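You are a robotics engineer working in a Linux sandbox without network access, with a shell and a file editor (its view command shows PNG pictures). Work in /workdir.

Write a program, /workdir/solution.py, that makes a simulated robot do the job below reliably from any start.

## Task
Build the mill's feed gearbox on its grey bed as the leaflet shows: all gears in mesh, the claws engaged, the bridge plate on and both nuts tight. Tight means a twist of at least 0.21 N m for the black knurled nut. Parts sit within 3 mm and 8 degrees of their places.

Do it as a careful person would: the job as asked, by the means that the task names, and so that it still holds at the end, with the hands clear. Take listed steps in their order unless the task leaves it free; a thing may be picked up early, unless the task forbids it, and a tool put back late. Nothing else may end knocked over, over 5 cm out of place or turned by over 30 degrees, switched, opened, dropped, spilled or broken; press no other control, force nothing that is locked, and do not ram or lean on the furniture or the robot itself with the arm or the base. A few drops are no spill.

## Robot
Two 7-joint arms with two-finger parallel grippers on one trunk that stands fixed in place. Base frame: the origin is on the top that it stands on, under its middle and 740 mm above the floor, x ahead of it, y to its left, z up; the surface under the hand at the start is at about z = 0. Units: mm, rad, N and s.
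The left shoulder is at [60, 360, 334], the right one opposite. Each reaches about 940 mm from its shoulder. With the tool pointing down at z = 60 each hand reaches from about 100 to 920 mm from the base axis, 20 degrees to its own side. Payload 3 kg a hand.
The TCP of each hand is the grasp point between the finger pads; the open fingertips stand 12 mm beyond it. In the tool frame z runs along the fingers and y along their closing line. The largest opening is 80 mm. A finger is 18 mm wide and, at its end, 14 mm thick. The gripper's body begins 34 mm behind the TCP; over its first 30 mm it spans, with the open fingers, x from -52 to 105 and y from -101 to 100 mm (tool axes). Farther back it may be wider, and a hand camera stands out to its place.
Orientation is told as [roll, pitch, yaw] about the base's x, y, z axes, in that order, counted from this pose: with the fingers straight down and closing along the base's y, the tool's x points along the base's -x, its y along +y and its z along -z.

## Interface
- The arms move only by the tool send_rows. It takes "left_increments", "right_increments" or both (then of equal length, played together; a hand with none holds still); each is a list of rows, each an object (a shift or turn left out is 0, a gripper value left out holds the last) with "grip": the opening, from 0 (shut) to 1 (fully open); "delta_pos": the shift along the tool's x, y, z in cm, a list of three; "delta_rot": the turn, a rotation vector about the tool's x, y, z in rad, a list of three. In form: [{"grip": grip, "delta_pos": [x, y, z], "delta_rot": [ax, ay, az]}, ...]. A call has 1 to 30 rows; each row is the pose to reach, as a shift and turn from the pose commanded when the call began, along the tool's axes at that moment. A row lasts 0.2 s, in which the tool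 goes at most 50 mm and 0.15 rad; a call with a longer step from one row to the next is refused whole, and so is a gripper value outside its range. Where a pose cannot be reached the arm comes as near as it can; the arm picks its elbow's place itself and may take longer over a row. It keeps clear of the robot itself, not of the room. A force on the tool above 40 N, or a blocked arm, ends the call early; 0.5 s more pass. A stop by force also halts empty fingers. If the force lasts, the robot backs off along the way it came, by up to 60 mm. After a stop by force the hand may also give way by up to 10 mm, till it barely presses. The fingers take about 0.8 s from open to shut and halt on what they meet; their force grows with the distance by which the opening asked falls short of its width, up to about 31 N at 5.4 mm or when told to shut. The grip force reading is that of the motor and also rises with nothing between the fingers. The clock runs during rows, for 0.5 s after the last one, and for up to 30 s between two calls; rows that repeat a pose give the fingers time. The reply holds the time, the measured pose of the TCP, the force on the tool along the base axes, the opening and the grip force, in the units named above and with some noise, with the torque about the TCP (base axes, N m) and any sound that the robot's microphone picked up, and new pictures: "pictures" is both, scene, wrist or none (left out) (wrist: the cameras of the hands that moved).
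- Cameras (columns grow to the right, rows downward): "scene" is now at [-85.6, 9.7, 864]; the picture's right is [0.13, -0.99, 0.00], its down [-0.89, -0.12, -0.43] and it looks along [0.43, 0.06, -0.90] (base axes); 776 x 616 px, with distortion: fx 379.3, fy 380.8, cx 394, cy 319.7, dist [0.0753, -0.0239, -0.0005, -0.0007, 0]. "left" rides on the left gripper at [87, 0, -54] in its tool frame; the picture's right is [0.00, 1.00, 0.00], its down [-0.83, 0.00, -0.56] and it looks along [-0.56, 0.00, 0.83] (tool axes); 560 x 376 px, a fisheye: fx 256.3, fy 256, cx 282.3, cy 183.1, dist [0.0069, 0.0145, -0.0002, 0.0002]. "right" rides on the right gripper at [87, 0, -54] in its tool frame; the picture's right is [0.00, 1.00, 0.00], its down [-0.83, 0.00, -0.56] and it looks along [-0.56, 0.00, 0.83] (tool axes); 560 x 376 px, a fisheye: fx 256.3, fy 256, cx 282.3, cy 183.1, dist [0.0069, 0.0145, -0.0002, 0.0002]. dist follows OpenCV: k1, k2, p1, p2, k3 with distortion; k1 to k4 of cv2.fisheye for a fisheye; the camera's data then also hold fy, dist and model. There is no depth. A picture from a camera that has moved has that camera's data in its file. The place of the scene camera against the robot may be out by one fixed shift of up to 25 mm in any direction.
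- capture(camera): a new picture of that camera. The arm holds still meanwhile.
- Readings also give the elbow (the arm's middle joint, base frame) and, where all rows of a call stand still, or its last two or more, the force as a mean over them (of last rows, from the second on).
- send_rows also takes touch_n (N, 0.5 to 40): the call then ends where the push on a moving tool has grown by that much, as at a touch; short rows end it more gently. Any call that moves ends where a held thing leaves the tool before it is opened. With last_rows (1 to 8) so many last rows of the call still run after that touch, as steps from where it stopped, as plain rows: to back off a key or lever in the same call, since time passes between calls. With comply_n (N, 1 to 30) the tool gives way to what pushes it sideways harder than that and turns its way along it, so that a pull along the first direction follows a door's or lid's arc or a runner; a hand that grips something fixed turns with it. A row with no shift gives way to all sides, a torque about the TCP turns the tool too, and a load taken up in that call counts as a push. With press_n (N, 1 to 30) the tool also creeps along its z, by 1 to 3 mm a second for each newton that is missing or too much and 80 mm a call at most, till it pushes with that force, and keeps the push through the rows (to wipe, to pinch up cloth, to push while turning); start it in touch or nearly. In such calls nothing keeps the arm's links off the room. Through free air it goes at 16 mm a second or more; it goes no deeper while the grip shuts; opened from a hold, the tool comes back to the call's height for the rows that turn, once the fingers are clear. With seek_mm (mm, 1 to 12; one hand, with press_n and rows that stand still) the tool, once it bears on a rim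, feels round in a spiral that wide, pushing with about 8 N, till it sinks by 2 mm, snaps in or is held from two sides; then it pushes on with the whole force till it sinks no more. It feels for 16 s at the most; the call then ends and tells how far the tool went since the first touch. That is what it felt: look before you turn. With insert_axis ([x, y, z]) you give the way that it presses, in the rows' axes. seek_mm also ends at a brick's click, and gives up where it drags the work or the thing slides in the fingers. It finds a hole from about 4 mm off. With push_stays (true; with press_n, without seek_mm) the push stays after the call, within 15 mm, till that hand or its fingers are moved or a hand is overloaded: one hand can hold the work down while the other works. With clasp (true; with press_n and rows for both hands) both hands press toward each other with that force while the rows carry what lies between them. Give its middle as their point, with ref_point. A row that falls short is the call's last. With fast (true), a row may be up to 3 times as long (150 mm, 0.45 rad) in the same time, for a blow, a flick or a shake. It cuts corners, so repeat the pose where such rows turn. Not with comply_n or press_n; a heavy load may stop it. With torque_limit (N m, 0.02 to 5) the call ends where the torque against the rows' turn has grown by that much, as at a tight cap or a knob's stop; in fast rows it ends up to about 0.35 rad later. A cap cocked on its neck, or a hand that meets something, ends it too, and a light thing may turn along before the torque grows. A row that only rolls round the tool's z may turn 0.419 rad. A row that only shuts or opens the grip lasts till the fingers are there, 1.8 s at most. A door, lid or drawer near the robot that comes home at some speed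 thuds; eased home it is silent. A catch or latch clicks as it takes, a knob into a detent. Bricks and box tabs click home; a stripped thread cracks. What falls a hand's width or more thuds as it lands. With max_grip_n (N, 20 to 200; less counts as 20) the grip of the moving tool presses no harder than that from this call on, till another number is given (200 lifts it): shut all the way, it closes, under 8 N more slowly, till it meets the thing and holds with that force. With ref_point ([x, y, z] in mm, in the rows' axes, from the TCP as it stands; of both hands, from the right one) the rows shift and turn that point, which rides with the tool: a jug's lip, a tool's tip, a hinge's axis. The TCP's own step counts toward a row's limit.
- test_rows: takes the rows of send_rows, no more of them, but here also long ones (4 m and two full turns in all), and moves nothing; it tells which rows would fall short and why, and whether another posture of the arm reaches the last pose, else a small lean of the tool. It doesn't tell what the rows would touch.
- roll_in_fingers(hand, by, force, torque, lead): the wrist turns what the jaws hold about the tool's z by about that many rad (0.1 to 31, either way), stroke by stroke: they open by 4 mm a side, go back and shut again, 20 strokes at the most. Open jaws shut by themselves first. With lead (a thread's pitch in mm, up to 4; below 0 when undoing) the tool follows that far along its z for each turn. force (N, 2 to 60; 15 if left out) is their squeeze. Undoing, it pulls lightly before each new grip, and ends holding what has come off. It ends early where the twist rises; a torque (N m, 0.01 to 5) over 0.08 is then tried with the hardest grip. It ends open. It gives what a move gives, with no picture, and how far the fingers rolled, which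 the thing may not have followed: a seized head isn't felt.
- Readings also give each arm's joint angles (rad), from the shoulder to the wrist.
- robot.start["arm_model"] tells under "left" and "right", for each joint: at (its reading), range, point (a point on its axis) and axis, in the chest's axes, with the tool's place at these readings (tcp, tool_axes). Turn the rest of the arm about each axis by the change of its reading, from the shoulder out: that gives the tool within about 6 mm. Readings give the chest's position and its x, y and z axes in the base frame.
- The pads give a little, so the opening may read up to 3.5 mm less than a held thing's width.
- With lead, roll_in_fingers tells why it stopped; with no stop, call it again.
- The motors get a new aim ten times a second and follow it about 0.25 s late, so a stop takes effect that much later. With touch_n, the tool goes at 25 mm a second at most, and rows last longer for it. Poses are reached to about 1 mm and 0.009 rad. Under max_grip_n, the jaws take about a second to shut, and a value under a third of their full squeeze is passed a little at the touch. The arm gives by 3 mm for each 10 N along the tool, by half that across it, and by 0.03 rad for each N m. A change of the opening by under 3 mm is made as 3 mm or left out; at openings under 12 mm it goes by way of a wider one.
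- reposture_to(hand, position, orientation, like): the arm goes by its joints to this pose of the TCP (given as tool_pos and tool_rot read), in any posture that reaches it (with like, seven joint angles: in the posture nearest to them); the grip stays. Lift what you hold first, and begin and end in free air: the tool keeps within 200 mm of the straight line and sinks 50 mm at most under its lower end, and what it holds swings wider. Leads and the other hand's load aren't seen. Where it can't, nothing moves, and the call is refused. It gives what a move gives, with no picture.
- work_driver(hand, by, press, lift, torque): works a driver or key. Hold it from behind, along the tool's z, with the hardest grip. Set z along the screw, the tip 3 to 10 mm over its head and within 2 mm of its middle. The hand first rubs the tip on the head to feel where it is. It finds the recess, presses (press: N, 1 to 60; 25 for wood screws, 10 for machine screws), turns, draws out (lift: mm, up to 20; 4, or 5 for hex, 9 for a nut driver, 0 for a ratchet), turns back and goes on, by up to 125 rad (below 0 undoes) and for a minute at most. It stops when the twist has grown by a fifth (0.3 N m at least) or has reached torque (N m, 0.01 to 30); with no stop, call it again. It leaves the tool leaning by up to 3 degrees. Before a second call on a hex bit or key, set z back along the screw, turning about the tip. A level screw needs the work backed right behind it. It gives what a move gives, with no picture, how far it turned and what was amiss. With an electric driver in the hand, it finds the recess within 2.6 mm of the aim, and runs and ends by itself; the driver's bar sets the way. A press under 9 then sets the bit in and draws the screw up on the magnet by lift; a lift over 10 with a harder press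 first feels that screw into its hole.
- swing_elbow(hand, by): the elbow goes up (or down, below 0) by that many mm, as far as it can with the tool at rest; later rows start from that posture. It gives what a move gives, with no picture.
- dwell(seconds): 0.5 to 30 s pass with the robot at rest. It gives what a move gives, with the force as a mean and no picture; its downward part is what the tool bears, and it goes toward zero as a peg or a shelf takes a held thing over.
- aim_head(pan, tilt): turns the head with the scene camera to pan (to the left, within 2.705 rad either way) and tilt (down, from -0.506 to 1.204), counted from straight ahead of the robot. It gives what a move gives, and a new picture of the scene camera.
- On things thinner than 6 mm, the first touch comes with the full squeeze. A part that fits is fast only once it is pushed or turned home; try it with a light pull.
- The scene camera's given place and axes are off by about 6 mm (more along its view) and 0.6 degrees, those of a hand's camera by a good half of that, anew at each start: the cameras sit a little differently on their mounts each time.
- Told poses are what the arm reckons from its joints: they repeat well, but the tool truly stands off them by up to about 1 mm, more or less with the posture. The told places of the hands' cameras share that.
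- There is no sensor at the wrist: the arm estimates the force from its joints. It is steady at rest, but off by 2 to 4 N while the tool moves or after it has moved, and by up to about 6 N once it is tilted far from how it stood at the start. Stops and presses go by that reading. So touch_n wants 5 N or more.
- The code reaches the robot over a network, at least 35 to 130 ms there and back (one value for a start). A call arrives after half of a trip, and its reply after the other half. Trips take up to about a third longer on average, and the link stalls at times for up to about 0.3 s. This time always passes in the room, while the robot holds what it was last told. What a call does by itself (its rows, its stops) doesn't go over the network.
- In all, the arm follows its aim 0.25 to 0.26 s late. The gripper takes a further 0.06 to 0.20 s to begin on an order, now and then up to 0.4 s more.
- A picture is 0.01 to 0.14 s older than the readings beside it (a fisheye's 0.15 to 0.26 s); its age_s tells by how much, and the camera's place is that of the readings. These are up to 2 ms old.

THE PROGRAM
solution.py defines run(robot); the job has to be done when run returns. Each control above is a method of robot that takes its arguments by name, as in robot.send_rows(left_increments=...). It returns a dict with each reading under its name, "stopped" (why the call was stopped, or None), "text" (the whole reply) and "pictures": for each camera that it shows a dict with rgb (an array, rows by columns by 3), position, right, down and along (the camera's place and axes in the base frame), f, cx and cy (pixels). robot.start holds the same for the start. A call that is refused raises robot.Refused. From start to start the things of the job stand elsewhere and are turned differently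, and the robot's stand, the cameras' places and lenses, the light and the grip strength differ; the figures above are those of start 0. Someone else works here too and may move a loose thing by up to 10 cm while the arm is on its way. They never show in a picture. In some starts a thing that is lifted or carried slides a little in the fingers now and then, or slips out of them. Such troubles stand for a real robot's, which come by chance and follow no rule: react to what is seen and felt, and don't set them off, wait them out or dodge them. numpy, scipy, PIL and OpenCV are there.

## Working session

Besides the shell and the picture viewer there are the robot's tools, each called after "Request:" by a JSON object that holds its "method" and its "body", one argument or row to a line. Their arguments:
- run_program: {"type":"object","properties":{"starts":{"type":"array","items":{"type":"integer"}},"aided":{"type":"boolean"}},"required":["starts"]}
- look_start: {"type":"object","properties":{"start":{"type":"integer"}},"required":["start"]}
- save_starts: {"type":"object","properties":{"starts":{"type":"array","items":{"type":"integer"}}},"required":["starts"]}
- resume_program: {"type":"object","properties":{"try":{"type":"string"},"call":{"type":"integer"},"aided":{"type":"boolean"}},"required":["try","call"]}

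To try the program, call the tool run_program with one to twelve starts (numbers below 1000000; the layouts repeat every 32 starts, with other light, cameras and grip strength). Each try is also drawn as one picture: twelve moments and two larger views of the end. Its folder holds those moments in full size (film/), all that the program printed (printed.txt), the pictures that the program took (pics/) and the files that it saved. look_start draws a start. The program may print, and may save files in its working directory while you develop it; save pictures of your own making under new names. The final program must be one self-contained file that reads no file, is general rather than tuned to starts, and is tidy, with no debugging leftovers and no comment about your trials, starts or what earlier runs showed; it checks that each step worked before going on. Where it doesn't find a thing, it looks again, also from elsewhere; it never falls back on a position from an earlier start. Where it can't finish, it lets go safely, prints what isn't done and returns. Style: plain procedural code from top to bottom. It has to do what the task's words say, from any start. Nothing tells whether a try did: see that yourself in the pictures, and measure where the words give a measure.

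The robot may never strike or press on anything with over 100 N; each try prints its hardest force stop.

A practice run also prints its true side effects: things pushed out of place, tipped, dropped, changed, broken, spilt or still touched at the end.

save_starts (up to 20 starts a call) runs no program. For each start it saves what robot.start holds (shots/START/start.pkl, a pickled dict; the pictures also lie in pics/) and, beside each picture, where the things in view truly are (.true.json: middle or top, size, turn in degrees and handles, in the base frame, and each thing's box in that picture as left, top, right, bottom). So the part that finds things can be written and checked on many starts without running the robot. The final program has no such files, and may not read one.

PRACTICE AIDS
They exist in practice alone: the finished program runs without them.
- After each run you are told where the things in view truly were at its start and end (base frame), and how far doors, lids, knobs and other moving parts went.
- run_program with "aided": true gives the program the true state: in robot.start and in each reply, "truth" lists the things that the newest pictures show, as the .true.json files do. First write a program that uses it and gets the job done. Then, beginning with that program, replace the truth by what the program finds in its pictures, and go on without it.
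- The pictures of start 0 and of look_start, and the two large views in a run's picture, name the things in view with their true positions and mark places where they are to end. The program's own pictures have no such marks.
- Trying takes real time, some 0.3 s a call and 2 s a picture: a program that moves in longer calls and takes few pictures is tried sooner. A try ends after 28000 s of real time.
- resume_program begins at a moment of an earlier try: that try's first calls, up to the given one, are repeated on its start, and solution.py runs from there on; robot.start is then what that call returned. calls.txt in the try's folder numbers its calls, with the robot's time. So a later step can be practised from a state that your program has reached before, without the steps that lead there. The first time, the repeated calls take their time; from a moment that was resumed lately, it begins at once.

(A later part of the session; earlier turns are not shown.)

View /workdir/tmp/m.png

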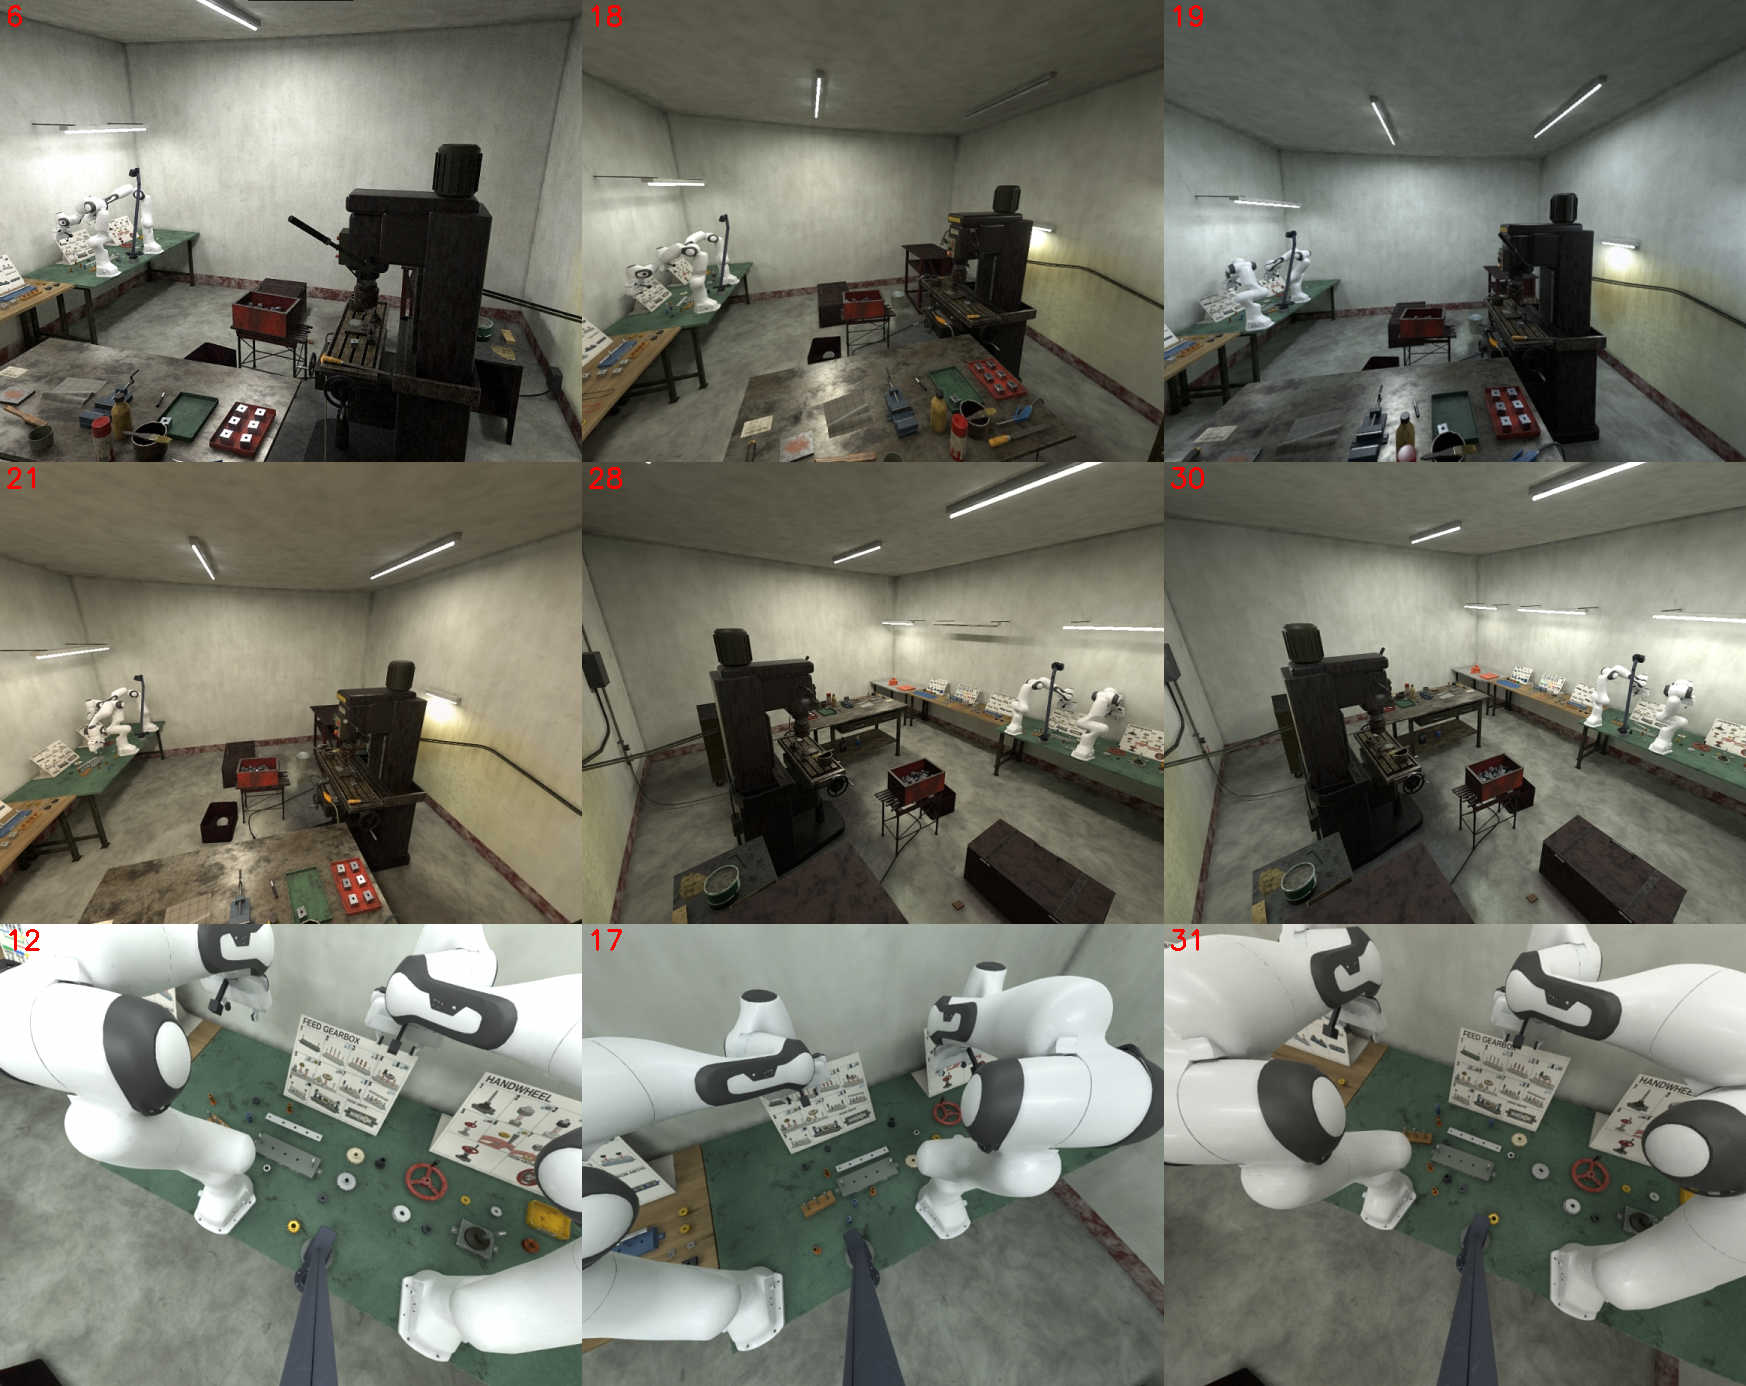

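```bash
cd /workdir; cat > lib0.py <<'E'
import numpy as np, cv2, pickle
from scipy.spatial.transform import Rotation as Rot
R0=np.diag([-1.,1,-1])
def ori(r,p,y): return Rot.from_euler('xyz',[r,p,y]).as_matrix()@R0
S={}
def note(r):
    S['r']=r
    return r
def pose(h):
    r=S['r']; return np.array(r[h+'_tool_pos']), ori(*r[h+'_tool_rot'])
def move(robot,h,p,R,grip=None,step=40,**kw):
    for it in range(3):
        p0,Ra=pose(h)
        d=Ra.T@(np.array(p,float)-p0); w=Rot.from_matrix(Ra.T@R).as_rotvec()
        if it and np.linalg.norm(d)<1.5 and np.linalg.norm(w)<.02: break
        n=int(max(1,np.ceil(np.linalg.norm(d)/step),np.ceil(np.linalg.norm(w)/.13)))
        rows=[{'delta_pos':list(d*(i/n)/10),'delta_rot':list(w*i/n)} for i in range(1,min(n,30)+1)]
        if grip is not None:
            for x in rows: x['grip']=grip
        r=note(robot.send_rows(**{h+'_increments':rows},**kw))
        if r['stopped']: print('STOP',r['text']); break
    return r
def snap(robot,h,name):
    r=robot.capture(camera=h)
    pickle.dump(r,open(name+'.pkl','wb'))
    return r
E
cat lib0.py > solution.py; cat >> solution.py <<'E'
def run(robot):
    note(robot.start)
    CAM=np.array([87,0,-54.])
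    move(robot,'left',[400,400,350],ori(0,0,0))
    R=ori(0,-0.37,0)
    n=np.array([-.82,0,.57]); up=np.array([.57,0,.82])
    k=0
    for u,ys in ((70,(-110,0,110)),(-20,(110,0,-110)),(-90,(-110,0,110))):
        for y in ys:
            c=np.array([631,y-20,133])+up*u+n*175
            r=move(robot,'right',c-R@CAM,R)
            print(r['text'] if k==0 else (r['t'],r['right_tool_pos']))
            r=snap(robot,'right','leaf%d'%k); k+=1
    print(r['text'])
    R=ori(0,0,0)
    for i,p in enumerate([(300,-20,200),(300,-20,110),(432,-227,90),(216,-275,70),(241,-96,80),(357,-55,70),(469,13,70)]):
        p=np.array(p)
        move(robot,'right',[p[0],p[1],max(130,p[2])],R)
        r=move(robot,'right',p,R)
        snap(robot,'right','part%d'%i)
        move(robot,'right',[p[0],p[1],130],R)
E
```

```text
(no output)
```

Request:
{"method": "run_program", "body": {
  "starts": [0],
  "aided": true
}}

```text
start 0: the program ran to its end; ended at 46 s after 53 calls; force stops 0; side effects: none; picture: runs/004_start0/film.png
truly, at the start (base frame, mm): steel axle middle [319.0, 351.0, 44.0], turned -88.0 degrees; flanged bush middle [502.0, 222.0, 24.0], turned -8.0 degrees; steel axle middle [321.0, 311.0, 44.0], turned -88.0 degrees; flanged bush middle [173.0, 123.0, 24.0], turned -66.0 degrees; steel axle middle [322.0, 271.0, 44.0], turned -88.0 degrees; flanged bush middle [94.0, 195.0, 24.0], turned 75.0 degrees; black gear middle [432.0, -227.0, 21.0], turned -122.0 degrees; steel gear middle [469.0, 13.0, 12.0], turned -164.0 degrees; brass gear middle [216.0, -275.0, 12.0], turned 147.0 degrees; short spacer middle [241.0, -96.0, 12.0], turned 103.0 degrees; cream gear middle [357.0, -55.0, 9.0], turned 50.0 degrees; blue pillar middle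 [417.0, 114.0, 24.0], turned -20.0 degrees; blue pillar middle [375.0, 176.0, 24.0], turned -37.0 degrees; bridge plate middle [503.0, -209.0, 5.0], turned 91.0 degrees; black knurled nut middle [372.0, -221.0, 9.0], turned 86.0 degrees; black knurled nut middle [339.0, -324.0, 9.0], turned -27.0 degrees
truly, at the end (base frame, mm): steel axle middle [319.0, 351.0, 44.0], turned -88.0 degrees; flanged bush middle [502.0, 222.0, 24.0], turned -8.0 degrees; steel axle middle [321.0, 311.0, 44.0], turned -88.0 degrees; flanged bush middle [173.0, 123.0, 24.0], turned -66.0 degrees; steel axle middle [322.0, 271.0, 44.0], turned -88.0 degrees; flanged bush middle [94.0, 195.0, 24.0], turned 75.0 degrees; black gear middle [432.0, -227.0, 21.0], turned -122.0 degrees; steel gear middle [469.0, 13.0, 12.0], turned -164.0 degrees; cream gear middle [357.0, -55.0, 9.0], turned 50.0 degrees; blue pillar middle [417.0, 114.0, 24.0], turned -20.0 degrees; blue pillar middle [375.0, 176.0, 24.0], turned -37.0 degrees; bridge plate middle [503.0, -209.0, 5.0], turned 91.0 degrees; black knurled nut middle [372.0, -221.0, 9.0], turned 86.0 degrees; gearbox leaflet middle [631.0, 50.0, 133.0], turned -90.0 degrees; axle stand middle [321.0, 311.0, 10.0], turned -88.0 degrees
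t: 3.0
left_tool_pos: [399.8, 400.0, 349.6]
left_tool_rot: [0.0, 0.0, 0.002]
left_wrist_force: [1.3, -0.4, 0.8]
left_torque: [0.05, 0.28, -0.02]
left_gripper_width: 80.1
left_grasp_force: 0.0
left_joint angles: [-0.021, -0.67, -0.086, 2.646, -0.058, 1.164, -0.065]
left_elbow: [-72.2, 364.1, 633.0]
right_tool_pos: [627.8, -129.8, 271.4]
right_tool_rot: [-0.005, -0.368, 0.003]
right_wrist_force: [-0.4, -0.9, 0.6]
right_torque: [-0.05, 0.01, 0.0]
right_gripper_width: 80.1
right_grasp_force: 0.1
right_joint angles: [0.305, 0.133, 0.094, 2.175, -0.319, 0.517, 0.646]
right_elbow: [175.1, -316.0, 635.9]
right joints allow a turn about the tool's z of: [1.396, -4.363]
chest position: [0.0, 0.2, 334.0]
chest axes: [[1.0, 0.0, 0.0], [0.0, 1.0, 0.0], [0.0, 0.0, 1.0]]
head pan, tilt: [0.129, 1.121]
(4.2, [628.4, -21.0, 271.2])
(6.4, [628.2, 89.2, 271.6])
(7.8, [577.1, 90.5, 197.8])
(9.8, [576.5, -19.3, 197.3])
(11.4, [576.3, -131.0, 197.6])
(12.5, [537.4, -129.3, 140.5])
(13.8, [536.3, -19.7, 139.4])
(15.0, [536.4, 90.0, 139.7])
taken
```

```bash
cd /workdir; ls runs/004_start0 runs/004_start0/pics | head -70; cat > tmp/a.py <<'E'
import pickle,numpy as np,cv2
ims=[pickle.load(open(f'runs/004_start0/leaf{k}.pkl','rb'))['pictures']['right']['rgb'][::-1,::-1] for k in range(9)]
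rows=[np.hstack([ims[i] for i in r]) for r in ((2,1,0),(3,4,5),(8,7,6))]
cv2.imwrite('tmp/m.png',np.vstack(rows)[:,:,::-1])
E
python3 tmp/a.py
```

```text
runs/004_start0:
calls.txt
film
film.png
leaf0.pkl
leaf1.pkl
leaf2.pkl
leaf3.pkl
leaf4.pkl
leaf5.pkl
leaf6.pkl
leaf7.pkl
leaf8.pkl
part0.pkl
part1.pkl
part2.pkl
part3.pkl
part4.pkl
part5.pkl
part6.pkl
pics
printed.txt
solution.py

runs/004_start0/pics:
000_left.json
000_left.png
000_right.json
000_right.png
000_scene.json
000_scene.png
003_right.json
003_right.png
005_right.json
005_right.png
008_right.json
008_right.png
010_right.json
010_right.png
012_right.json
012_right.png
015_right.json
015_right.png
017_right.json
017_right.png
019_right.json
019_right.png
021_right.json
021_right.png
025_right.json
025_right.png
029_right.json
029_right.png
034_right.json
034_right.png
043_right.json
043_right.png
050_right.json
050_right.png
055_right.json
055_right.png
059_right.json
059_right.png
```

View /workdir/tmp/m.png

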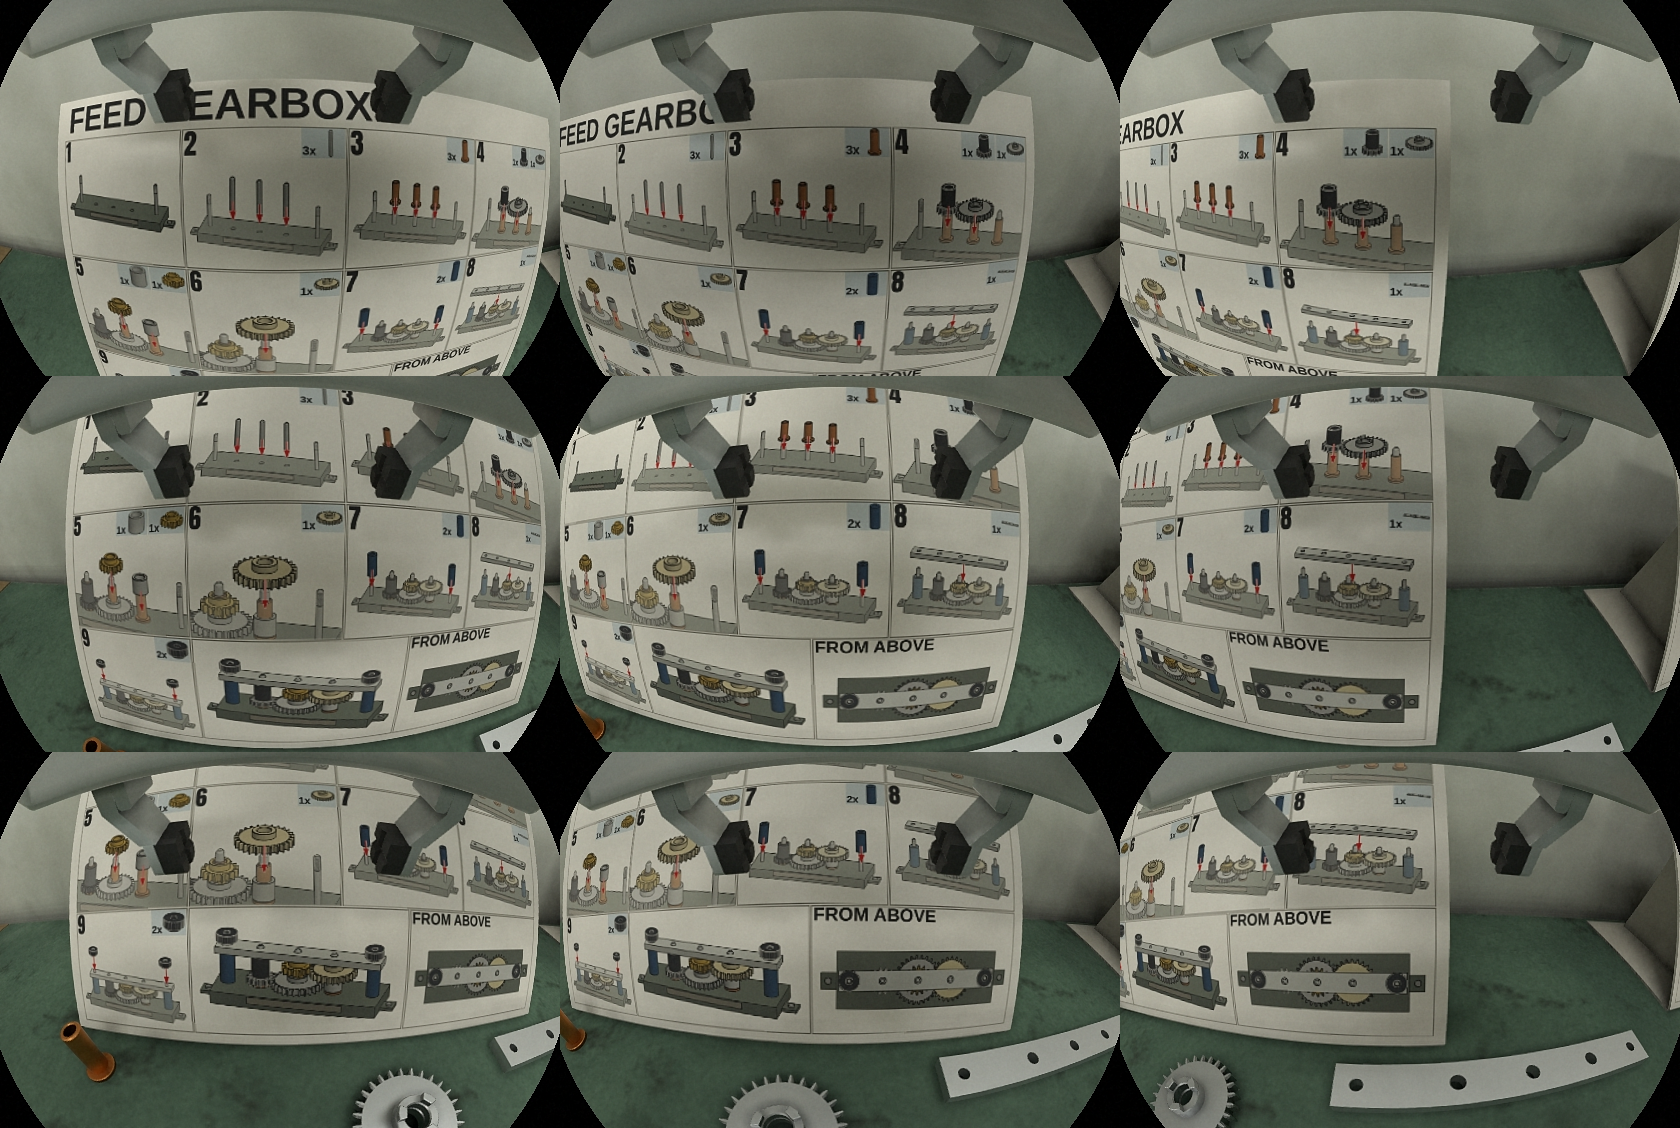

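```bash
cd /workdir; cat > tmp/a.py <<'E'
import pickle,numpy as np,cv2
ims=[pickle.load(open(f'runs/004_start0/leaf{k}.pkl','rb'))['pictures']['right']['rgb'][::-1,::-1] for k in range(9)]
def z(im,x,y,w=200,h=140): return cv2.resize(im[y:y+h,x:x+w],None,fx=4,fy=4,interpolation=cv2.INTER_CUBIC)
A=np.vstack([np.hstack([z(ims[0],140,125),z(ims[3],70,125)]),np.hstack([z(ims[8],190,150),z(ims[7],250,150)])])
cv2.imwrite('tmp/m.png',np.clip(A[:,:,::-1]*1.4,0,255).astype(np.uint8))
ims=[pickle.load(open(f'runs/004_start0/part{k}.pkl','rb'))['pictures']['right']['rgb'][::-1,::-1] for k in range(7)]
ims+=[ims[0]*0]*2
cv2.imwrite('tmp/m2.png',np.vstack([np.hstack(ims[i:i+3]) for i in (0,3,6)])[:,:,::-1])
E
python3 tmp/a.py
```

```text
(no output)
```

View /workdir/tmp/m.png

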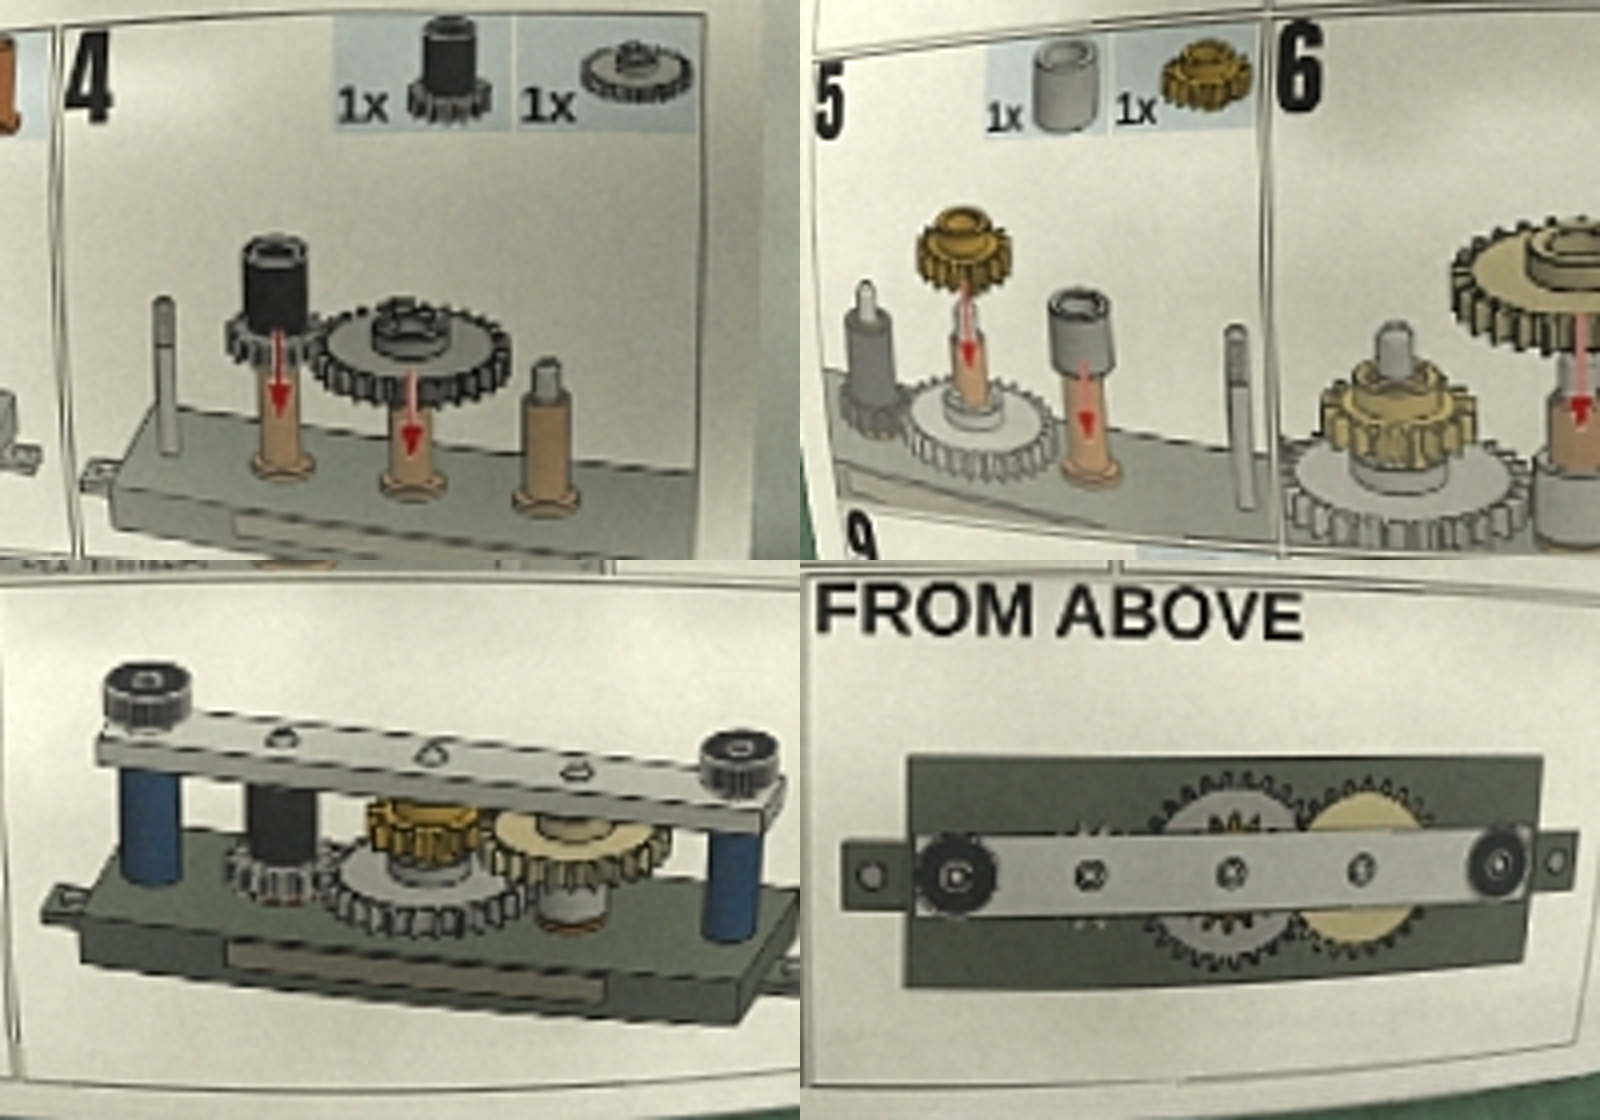

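View /workdir/tmp/m2.png

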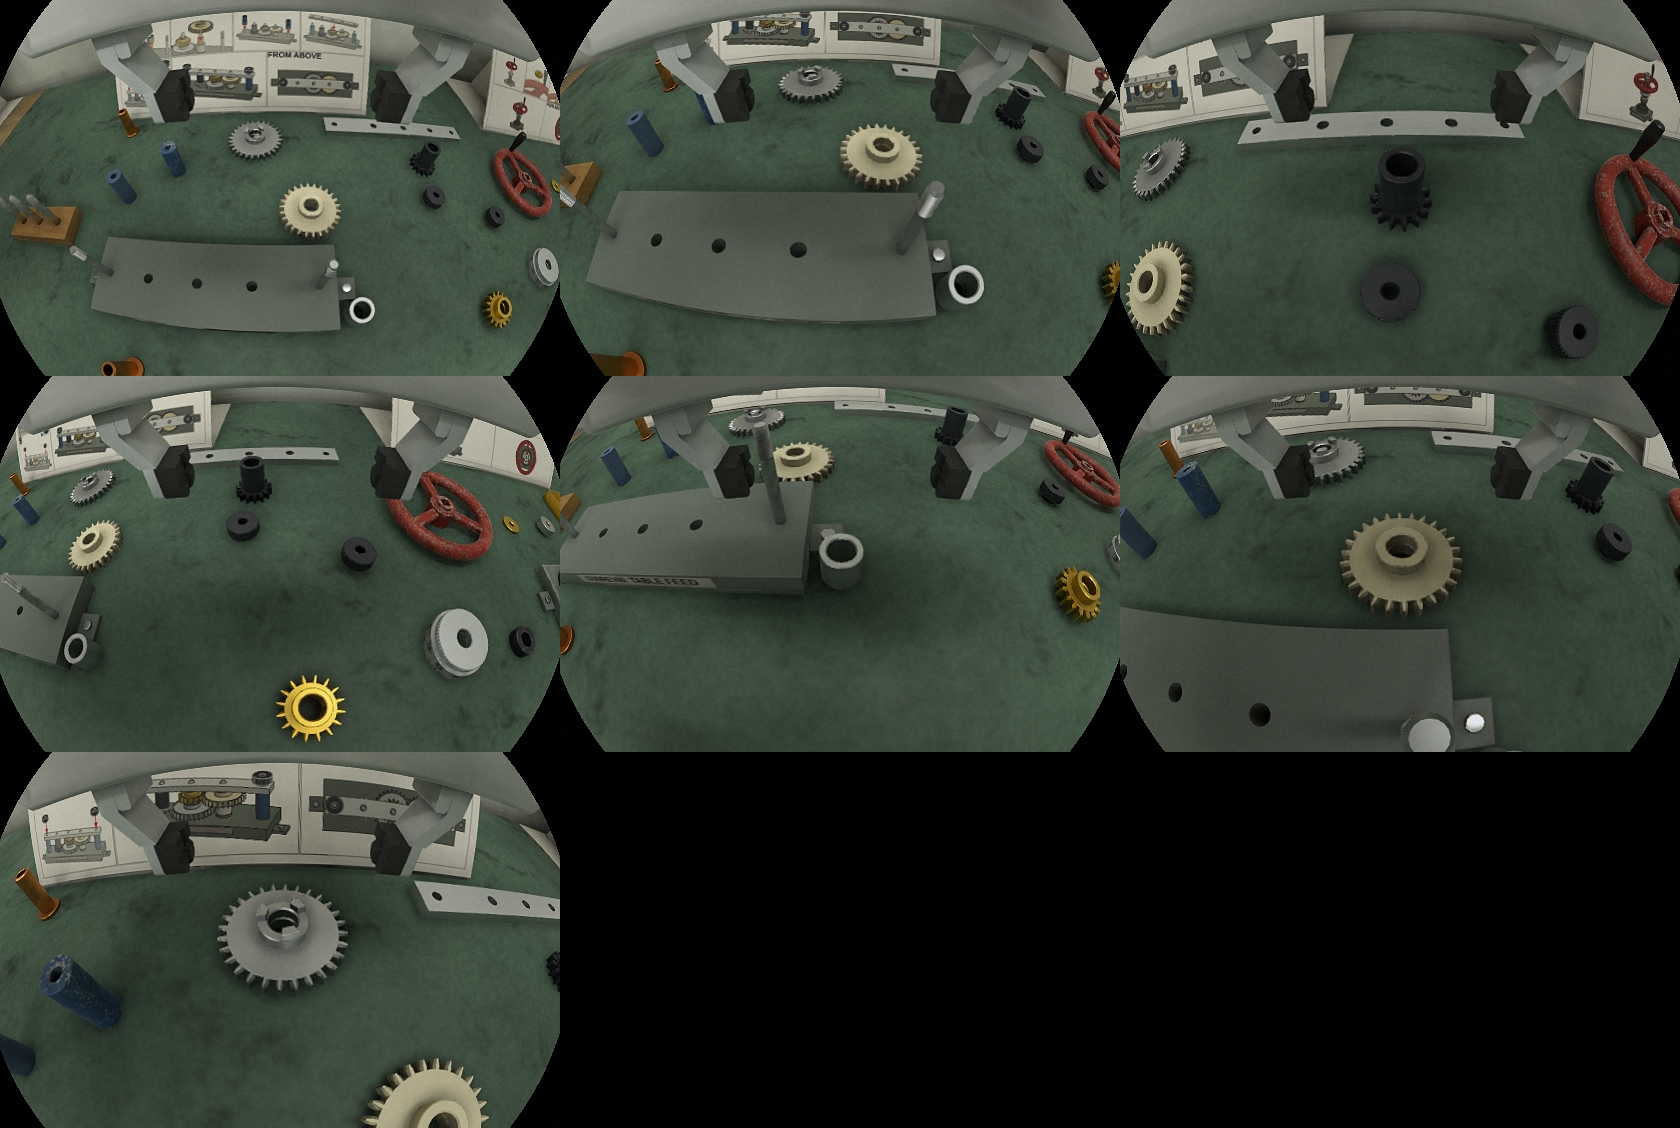

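```bash
cd /workdir; cat runs/004_start0/calls.txt | cut -c1-220 | sed -n '24,45p'; python3 -c "
import pickle
for k in (1,3,4):
    r=pickle.load(open(f'runs/004_start0/part{k}.pkl','rb'))
    print(r.keys()); print(r['text'][:300]); print({a:b for a,b in r['pictures']['right'].items() if a!='rgb'})
    t=r['truth']
    print(type(t), [ (x['name']) for x in (t if isinstance(t,list) else t['things'])])
print(t)
"
```

```text
24 19.7 s send_rows
25 20.5 s send_rows
26 20.6 s capture
27 21.4 s send_rows
28 23.3 s send_rows
29 24.3 s send_rows
30 24.4 s capture
31 25.2 s send_rows
32 28.0 s send_rows
33 29.1 s send_rows
34 29.9 s send_rows
35 30.6 s send_rows
36 31.4 s send_rows
37 32.2 s send_rows
38 32.3 s capture
39 33.1 s send_rows
40 33.9 s send_rows
41 34.6 s send_rows
42 36.2 s send_rows
43 37.2 s send_rows
44 37.3 s capture
45 38.3 s send_rows
dict_keys(['stopped', 'text', 'taken', 'truth', 'pictures'])
taken
{'position': array([212.3, -20.1, 163.7]), 'right': array([-0.0021,  1.    , -0.0045]), 'down': array([0.8274, 0.0042, 0.5615]), 'along': array([ 0.5616, -0.0026, -0.8274]), 'f': 256.3, 'cx': 282.3, 'cy': 183.1, 'fy': 256.0, 'dist': array([ 0.0069,  0.0145, -0.0002,  0.0002]), 'model': 'fisheye', 'age_s': 0.19}
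<class 'list'> ['steel axle', 'flanged bush', 'steel axle', 'flanged bush', 'steel axle', 'flanged bush', 'black gear', 'steel gear', 'brass gear', 'short spacer', 'cream gear', 'blue pillar', 'blue pillar', 'bridge plate', 'black knurled nut', 'black knurled nut']
dict_keys(['stopped', 'text', 'taken', 'truth', 'pictures'])
taken
{'position': array([ 209.1, -256.5,  183.1]), 'right': array([2.3e-03, 1.0e+00, 5.0e-04]), 'down': array([ 0.8306, -0.0022,  0.5568]), 'along': array([ 5.568e-01, -8.000e-04, -8.306e-01]), 'f': 256.3, 'cx': 282.3, 'cy': 183.1, 'fy': 256.0, 'dist': array([ 0.0069,  0.0145, -0.0002,  0.0002]), 'model': 'fisheye', 'age_s': 0.2}
<class 'list'> ['steel axle', 'flanged bush', 'steel axle', 'flanged bush', 'steel axle', 'flanged bush', 'black gear', 'steel gear', 'brass gear', 'short spacer', 'cream gear', 'blue pillar', 'blue pillar', 'bridge plate', 'black knurled nut', 'black knurled nut']
dict_keys(['stopped', 'text', 'taken', 'truth', 'pictures'])
taken
{'position': array([154.2, -97.5, 134.1]), 'right': array([-0.0072,  1.    ,  0.006 ]), 'down': array([0.827 , 0.0026, 0.5622]), 'along': array([ 0.5621,  0.009 , -0.827 ]), 'f': 256.3, 'cx': 282.3, 'cy': 183.1, 'fy': 256.0, 'dist': array([ 0.0069,  0.0145, -0.0002,  0.0002]), 'model': 'fisheye', 'age_s': 0.201}
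<class 'list'> ['steel axle', 'flanged bush', 'steel axle', 'flanged bush', 'steel axle', 'flanged bush', 'black gear', 'steel gear', 'brass gear', 'short spacer', 'cream gear', 'blue pillar', 'blue pillar', 'bridge plate', 'black knurled nut', 'black knurled nut']
[{'name': 'steel axle', 'centre': [319.0, 351.0, 44.0], 'size': [10.0, 10.0, 76.0], 'yaw': -88.0, 'tilt': 0, 'foot_top_z': [6.0, 82.0]}, {'name': 'flanged bush', 'centre': [502.0, 222.0, 24.0], 'size': [25.0, 25.0, 47.0], 'yaw': -8.0, 'tilt': 0, 'foot_top_z': [0.0, 47.0]}, {'name': 'steel axle', 'centre': [321.0, 311.0, 44.0], 'size': [10.0, 10.0, 76.0], 'yaw': -88.0, 'tilt': 0, 'foot_top_z': [6.0, 82.0]}, {'name': 'flanged bush', 'centre': [173.0, 123.0, 24.0], 'size': [25.0, 25.0, 47.0], 'yaw': -66.0, 'tilt': 0, 'foot_top_z': [0.0, 47.0]}, {'name': 'steel axle', 'centre': [322.0, 271.0, 44.0], 'size': [10.0, 10.0, 76.0], 'yaw': -88.0, 'tilt': 0, 'foot_top_z': [6.0, 82.0]}, {'name': 'flanged bush', 'centre': [94.0, 195.0, 24.0], 'size': [25.0, 25.0, 47.0], 'yaw': 75.0, 'tilt': 0, 'foot_top_z': [0.0, 47.0]}, {'name': 'black gear', 'centre': [432.0, -227.0, 21.0], 'size': [40.0, 39.0, 42.0], 'yaw': -122.0, 'tilt': 0, 'foot_top_z': [0.0, 42.0]}, {'name': 'steel gear', 'centre': [469.0, 13.0, 12.0], 'size': [74.0, 74.0, 23.0], 'yaw': -164.0, 'tilt': 0, 'foot_top_z': [0.0, 23.0]}, {'name': 'brass gear', 'centre': [216.0, -275.0, 12.0], 'size': [44.0, 44.0, 24.0], 'yaw': 147.0, 'tilt': 0, 'foot_top_z': [0.0, 24.0]}, {'name': 'short spacer', 'centre': [241.0, -96.0, 12.0], 'size': [25.0, 25.0, 23.0], 'yaw': 103.0, 'tilt': 0, 'foot_top_z': [0.0, 23.0]}, {'name': 'cream gear', 'centre': [357.0, -55.0, 9.0], 'size': [69.0, 70.0, 18.0], 'yaw': 50.0, 'tilt': 0, 'foot_top_z': [0.0, 19.0]}, {'name': 'blue pillar', 'centre':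 [417.0, 114.0, 24.0], 'size': [21.0, 21.0, 48.0], 'yaw': -20.0, 'tilt': 0, 'foot_top_z': [0.0, 48.0]}, {'name': 'blue pillar', 'centre': [375.0, 176.0, 24.0], 'size': [21.0, 21.0, 48.0], 'yaw': -37.0, 'tilt': 0, 'foot_top_z': [0.0, 48.0]}, {'name': 'bridge plate', 'centre': [503.0, -209.0, 5.0], 'size': [244.0, 30.0, 10.0], 'yaw': 91.0, 'tilt': 0, 'foot_top_z': [0.0, 10.0]}, {'name': 'black knurled nut', 'centre': [372.0, -221.0, 9.0], 'size': [30.0, 30.0, 17.0], 'yaw': 86.0, 'tilt': 0, 'foot_top_z': [0.0, 17.0]}, {'name': 'black knurled nut', 'centre': [339.0, -324.0, 9.0], 'size': [30.0, 30.0, 17.0], 'yaw': -27.0, 'tilt': 0, 'foot_top_z': [0.0, 17.0]}]
```

View /workdir/runs/004_start0/film.png

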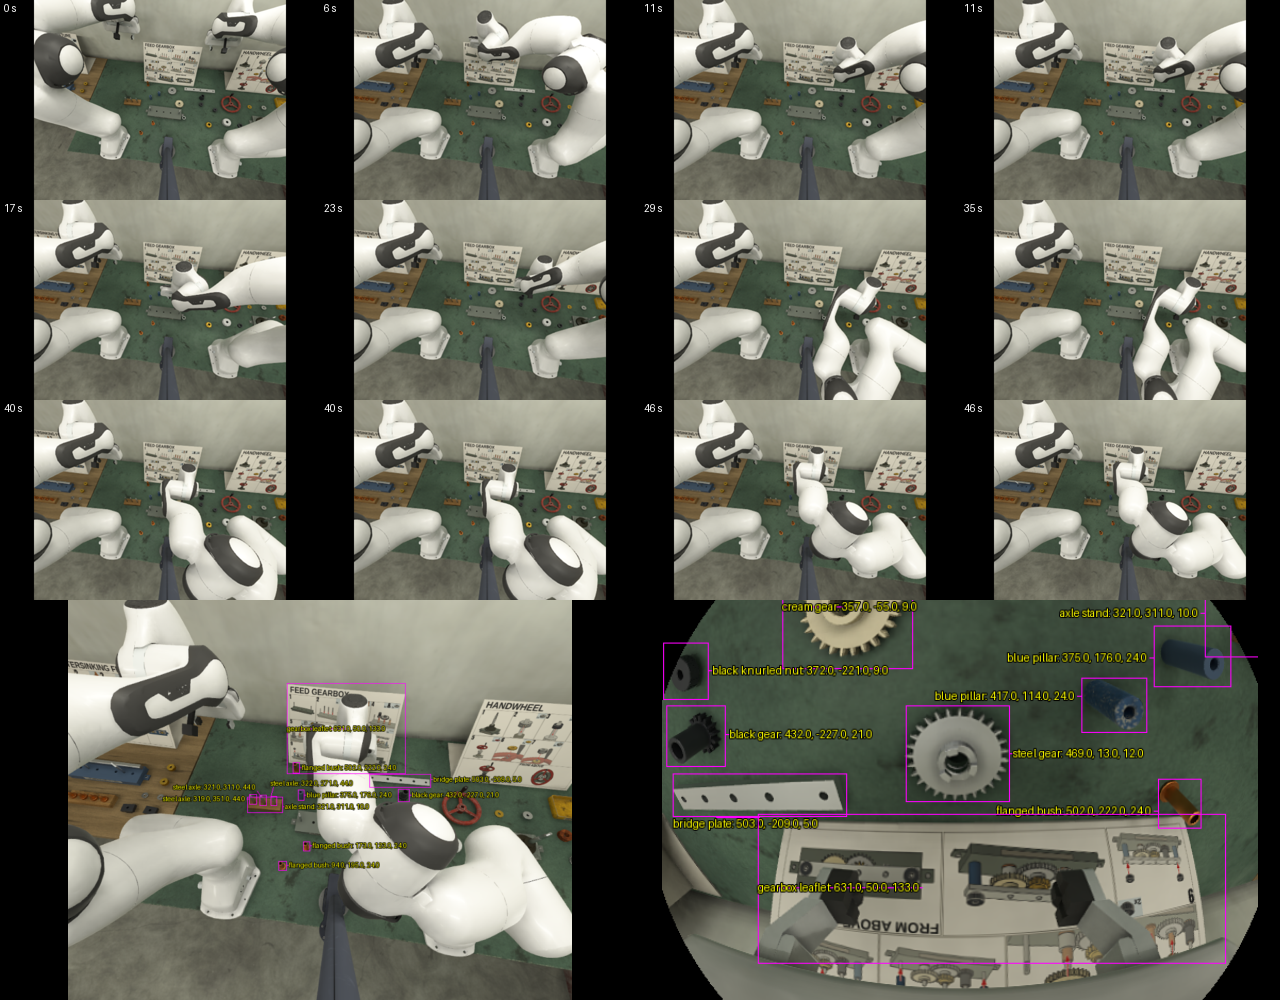

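```bash
cd /workdir; cat > tmp/a.py <<'E'
import pickle,json,numpy as np
np.set_printoptions(precision=2,suppress=True,linewidth=200)
for s in range(32):
    d=pickle.load(open(f'shots/{s}/start.pkl','rb'))
    T={}
    for c in ('scene','left','right'):
        for x in json.load(open(f'shots/{s}/pics/000_{c}.true.json'))['things']: T[(x['name'],tuple(x['centre']))]=x
    out=[]
    lf=[c for (n,c) in T if n=='gearbox leaflet']
    for (n,c) in T:
        if n in('steel axle','flanged bush','black gear','steel gear','brass gear','short spacer','cream gear','blue pillar','bridge plate','black knurled nut'):
            rl=np.hypot(c[0]-60,c[1]-360);rr=np.hypot(c[0]-60,c[1]+360)
            a=('L' if 300<rl<780 else '')+('R' if 300<rr<780 else '')
            out.append((a,n,int(rl),int(rr),c[:2]))
    pl=[c for (n,c) in T if n=='bridge plate']
    print(s,len(out),'leaf',lf,'plate',pl,'ax',''.join(o[0]+',' for o in out if o[1]=='steel axle'),[o[1:] for o in out if o[0]==''])
    if s<3:
      for h in ('left','right'): print('   ',np.array(d[h+'_tool_pos'])-d['pictures'][h]['position'])
E
python3 tmp/a.py
```

```text
0 16 leaf [] plate [(503.0, -209.0, 5.0)] ax R,R,R, []
    [ 85.5   0.4 -52.5]
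    [ 87.2   0.3 -54. ]
1 16 leaf [] plate [(354.0, -166.0, 5.0)] ax R,R,R, []
    [ 86.8  -1.3 -52.7]
    [ 86.5   0.5 -53.6]
2 16 leaf [] plate [(419.0, -54.0, 5.0)] ax R,LR,LR, []
    [ 84.9   0.9 -52.4]
    [ 87.3   0.3 -54.2]
3 16 leaf [] plate [(397.0, -26.0, 5.0)] ax R,R,LR, [('black knurled nut', 841, 292, (344.0, -432.0))]
4 16 leaf [] plate [(340.0, -57.0, 5.0)] ax R,R,R, []
5 16 leaf [] plate [(341.0, -51.0, 5.0)] ax R,R,R, []
6 15 leaf [(631.0, 47.0, 133.0)] plate [(383.0, 108.0, 5.0)] ax R,R,R, []
7 16 leaf [] plate [(336.0, 31.0, 5.0)] ax R,R,R, []
8 16 leaf [] plate [(429.0, -13.0, 5.0)] ax R,R,LR, []
9 16 leaf [] plate [(460.0, 0.0, 5.0)] ax R,R,R, []
10 16 leaf [] plate [(402.0, -21.0, 5.0)] ax R,R,R, []
11 16 leaf [] plate [(375.0, 117.0, 5.0)] ax R,R,R, []
12 15 leaf [(607.0, 188.0, 133.0)] plate [(392.0, 287.0, 5.0)] ax ,,, [('steel axle', 298, 960, (263.0, 579.0)), ('steel axle', 263, 920, (253.0, 540.0)), ('steel axle', 231, 880, (243.0, 501.0)), ('blue pillar', 298, 866, (341.0, 460.0))]
13 16 leaf [] plate [(398.0, -59.0, 5.0)] ax LR,LR,LR, []
14 16 leaf [] plate [(88.0, 60.0, 5.0)] ax R,R,R, [('flanged bush', 165, 780, (220.0, 404.0))]
15 16 leaf [] plate [(470.0, 251.0, 5.0)] ax R,R,R, []
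16 16 leaf [] plate [(389.0, 11.0, 5.0)] ax R,R,R, [('blue pillar', 275, 792, (335.0, 383.0))]
17 16 leaf [] plate [(354.0, -166.0, 5.0)] ax LR,LR,LR, [('steel gear', 830, 144, (161.0, -464.0)), ('brass gear', 907, 287, (303.0, -514.0))]
18 14 leaf [(633.0, 66.0, 133.0)] plate [(348.0, 97.0, 5.0)] ax R,R,R, [('blue pillar', 299, 781, (359.0, 362.0)), ('black knurled nut', 235, 833, (280.0, 444.0))]
19 13 leaf [(640.0, -24.0, 133.0)] plate [(365.0, -147.0, 5.0)] ax LR, [('black gear', 876, 205, (207.0, -504.0)), ('steel gear', 787, 173, (226.0, -410.0))]
20 16 leaf [] plate [(349.0, -109.0, 5.0)] ax R,R,LR, []
21 15 leaf [] plate [(362.0, 540.0, 5.0)] ax L,L,L, [('flanged bush', 278, 992, (127.0, 630.0)), ('brass gear', 116, 829, (103.0, 468.0)), ('black knurled nut', 288, 978, (209.0, 607.0))]
22 16 leaf [] plate [(362.0, -100.0, 5.0)] ax R,R,R, []
23 16 leaf [] plate [(357.0, 26.0, 5.0)] ax R,R,R, []
24 16 leaf [] plate [(399.0, 1.0, 5.0)] ax R,R,R, []
25 16 leaf [] plate [(349.0, 41.0, 5.0)] ax R,R,R, []
26 16 leaf [] plate [(387.0, 62.0, 5.0)] ax ,R,R, [('steel axle', 201, 816, (247.0, 435.0))]
27 16 leaf [] plate [(362.0, -102.0, 5.0)] ax LR,LR,LR, []
28 11 leaf [(618.0, -9.0, 133.0)] plate [(335.0, -81.0, 5.0)] ax  []
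29 16 leaf [] plate [(446.0, 21.0, 5.0)] ax LR,LR,LR, []
30 15 leaf [(635.0, -41.0, 133.0)] plate [(433.0, -15.0, 5.0)] ax R,R,R, [('black knurled nut', 844, 250, (293.0, -452.0))]
31 16 leaf [] plate [(386.0, 145.0, 5.0)] ax ,R,R, [('steel axle', 236, 809, (290.0, 416.0))]
```

```bash
cd /workdir; cat lib0.py > solution.py; cat >> solution.py <<'E'
import time
def run(robot):
    note(robot.start)
    CAM=np.array([87,0,-54.])
    move(robot,'left',[450,150,330],ori(0,0,0))
    move(robot,'right',[450,-300,330],ori(0,0,0))
    # reach tests
    p0,Ra=pose('right')
    for r_ in (300,270,240,210,180,150,120):
        for yaw in (0,1.57,-1.57,3.1):
            p=np.array([60+r_,-360,25.]);R=ori(0,0,yaw)
            d=Ra.T@(p-p0); w=Rot.from_matrix(Ra.T@R).as_rotvec()
            t=time.time()
            o=robot.test_rows(right_increments=[{'delta_pos':list(d/10),'delta_rot':list(w)}])
            print(r_,yaw,{k:v for k,v in o.items() if k not in('truth','pictures','stopped','text')},o['text'][:400],round(time.time()-t,2))
    # look at left hand
    R=ori(0,0,np.pi/2)@Rot.from_rotvec([0,-0.9,0]).as_matrix()
    print(R@np.array([-.56,0,.83]))
    c=np.array([430,-130,380.])
    r=note(robot.reposture_to(hand='right',position=list(c-R@CAM),orientation=list(Rot.from_matrix(R@R0.T).as_euler('xyz'))))
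    print(r['text'])
    for k,y in enumerate((0,0.785,1.57)):
        r=move(robot,'left',[450,150,330],ori(0,0,y))
        x=snap(robot,'right','hand%d'%k); pickle.dump(r,open('handr%d.pkl'%k,'wb'))
    for k,g in enumerate((1,.5,.3,.125,0)):
        r=note(robot.send_rows(left_increments=[{'grip':g}]))
        print(g,r['t'],r['left_gripper_width'],r['left_grasp_force'])
        snap(robot,'left','fing%d'%k)
    snap(robot,'right','hand3')
E
```

```text
(no output)
```

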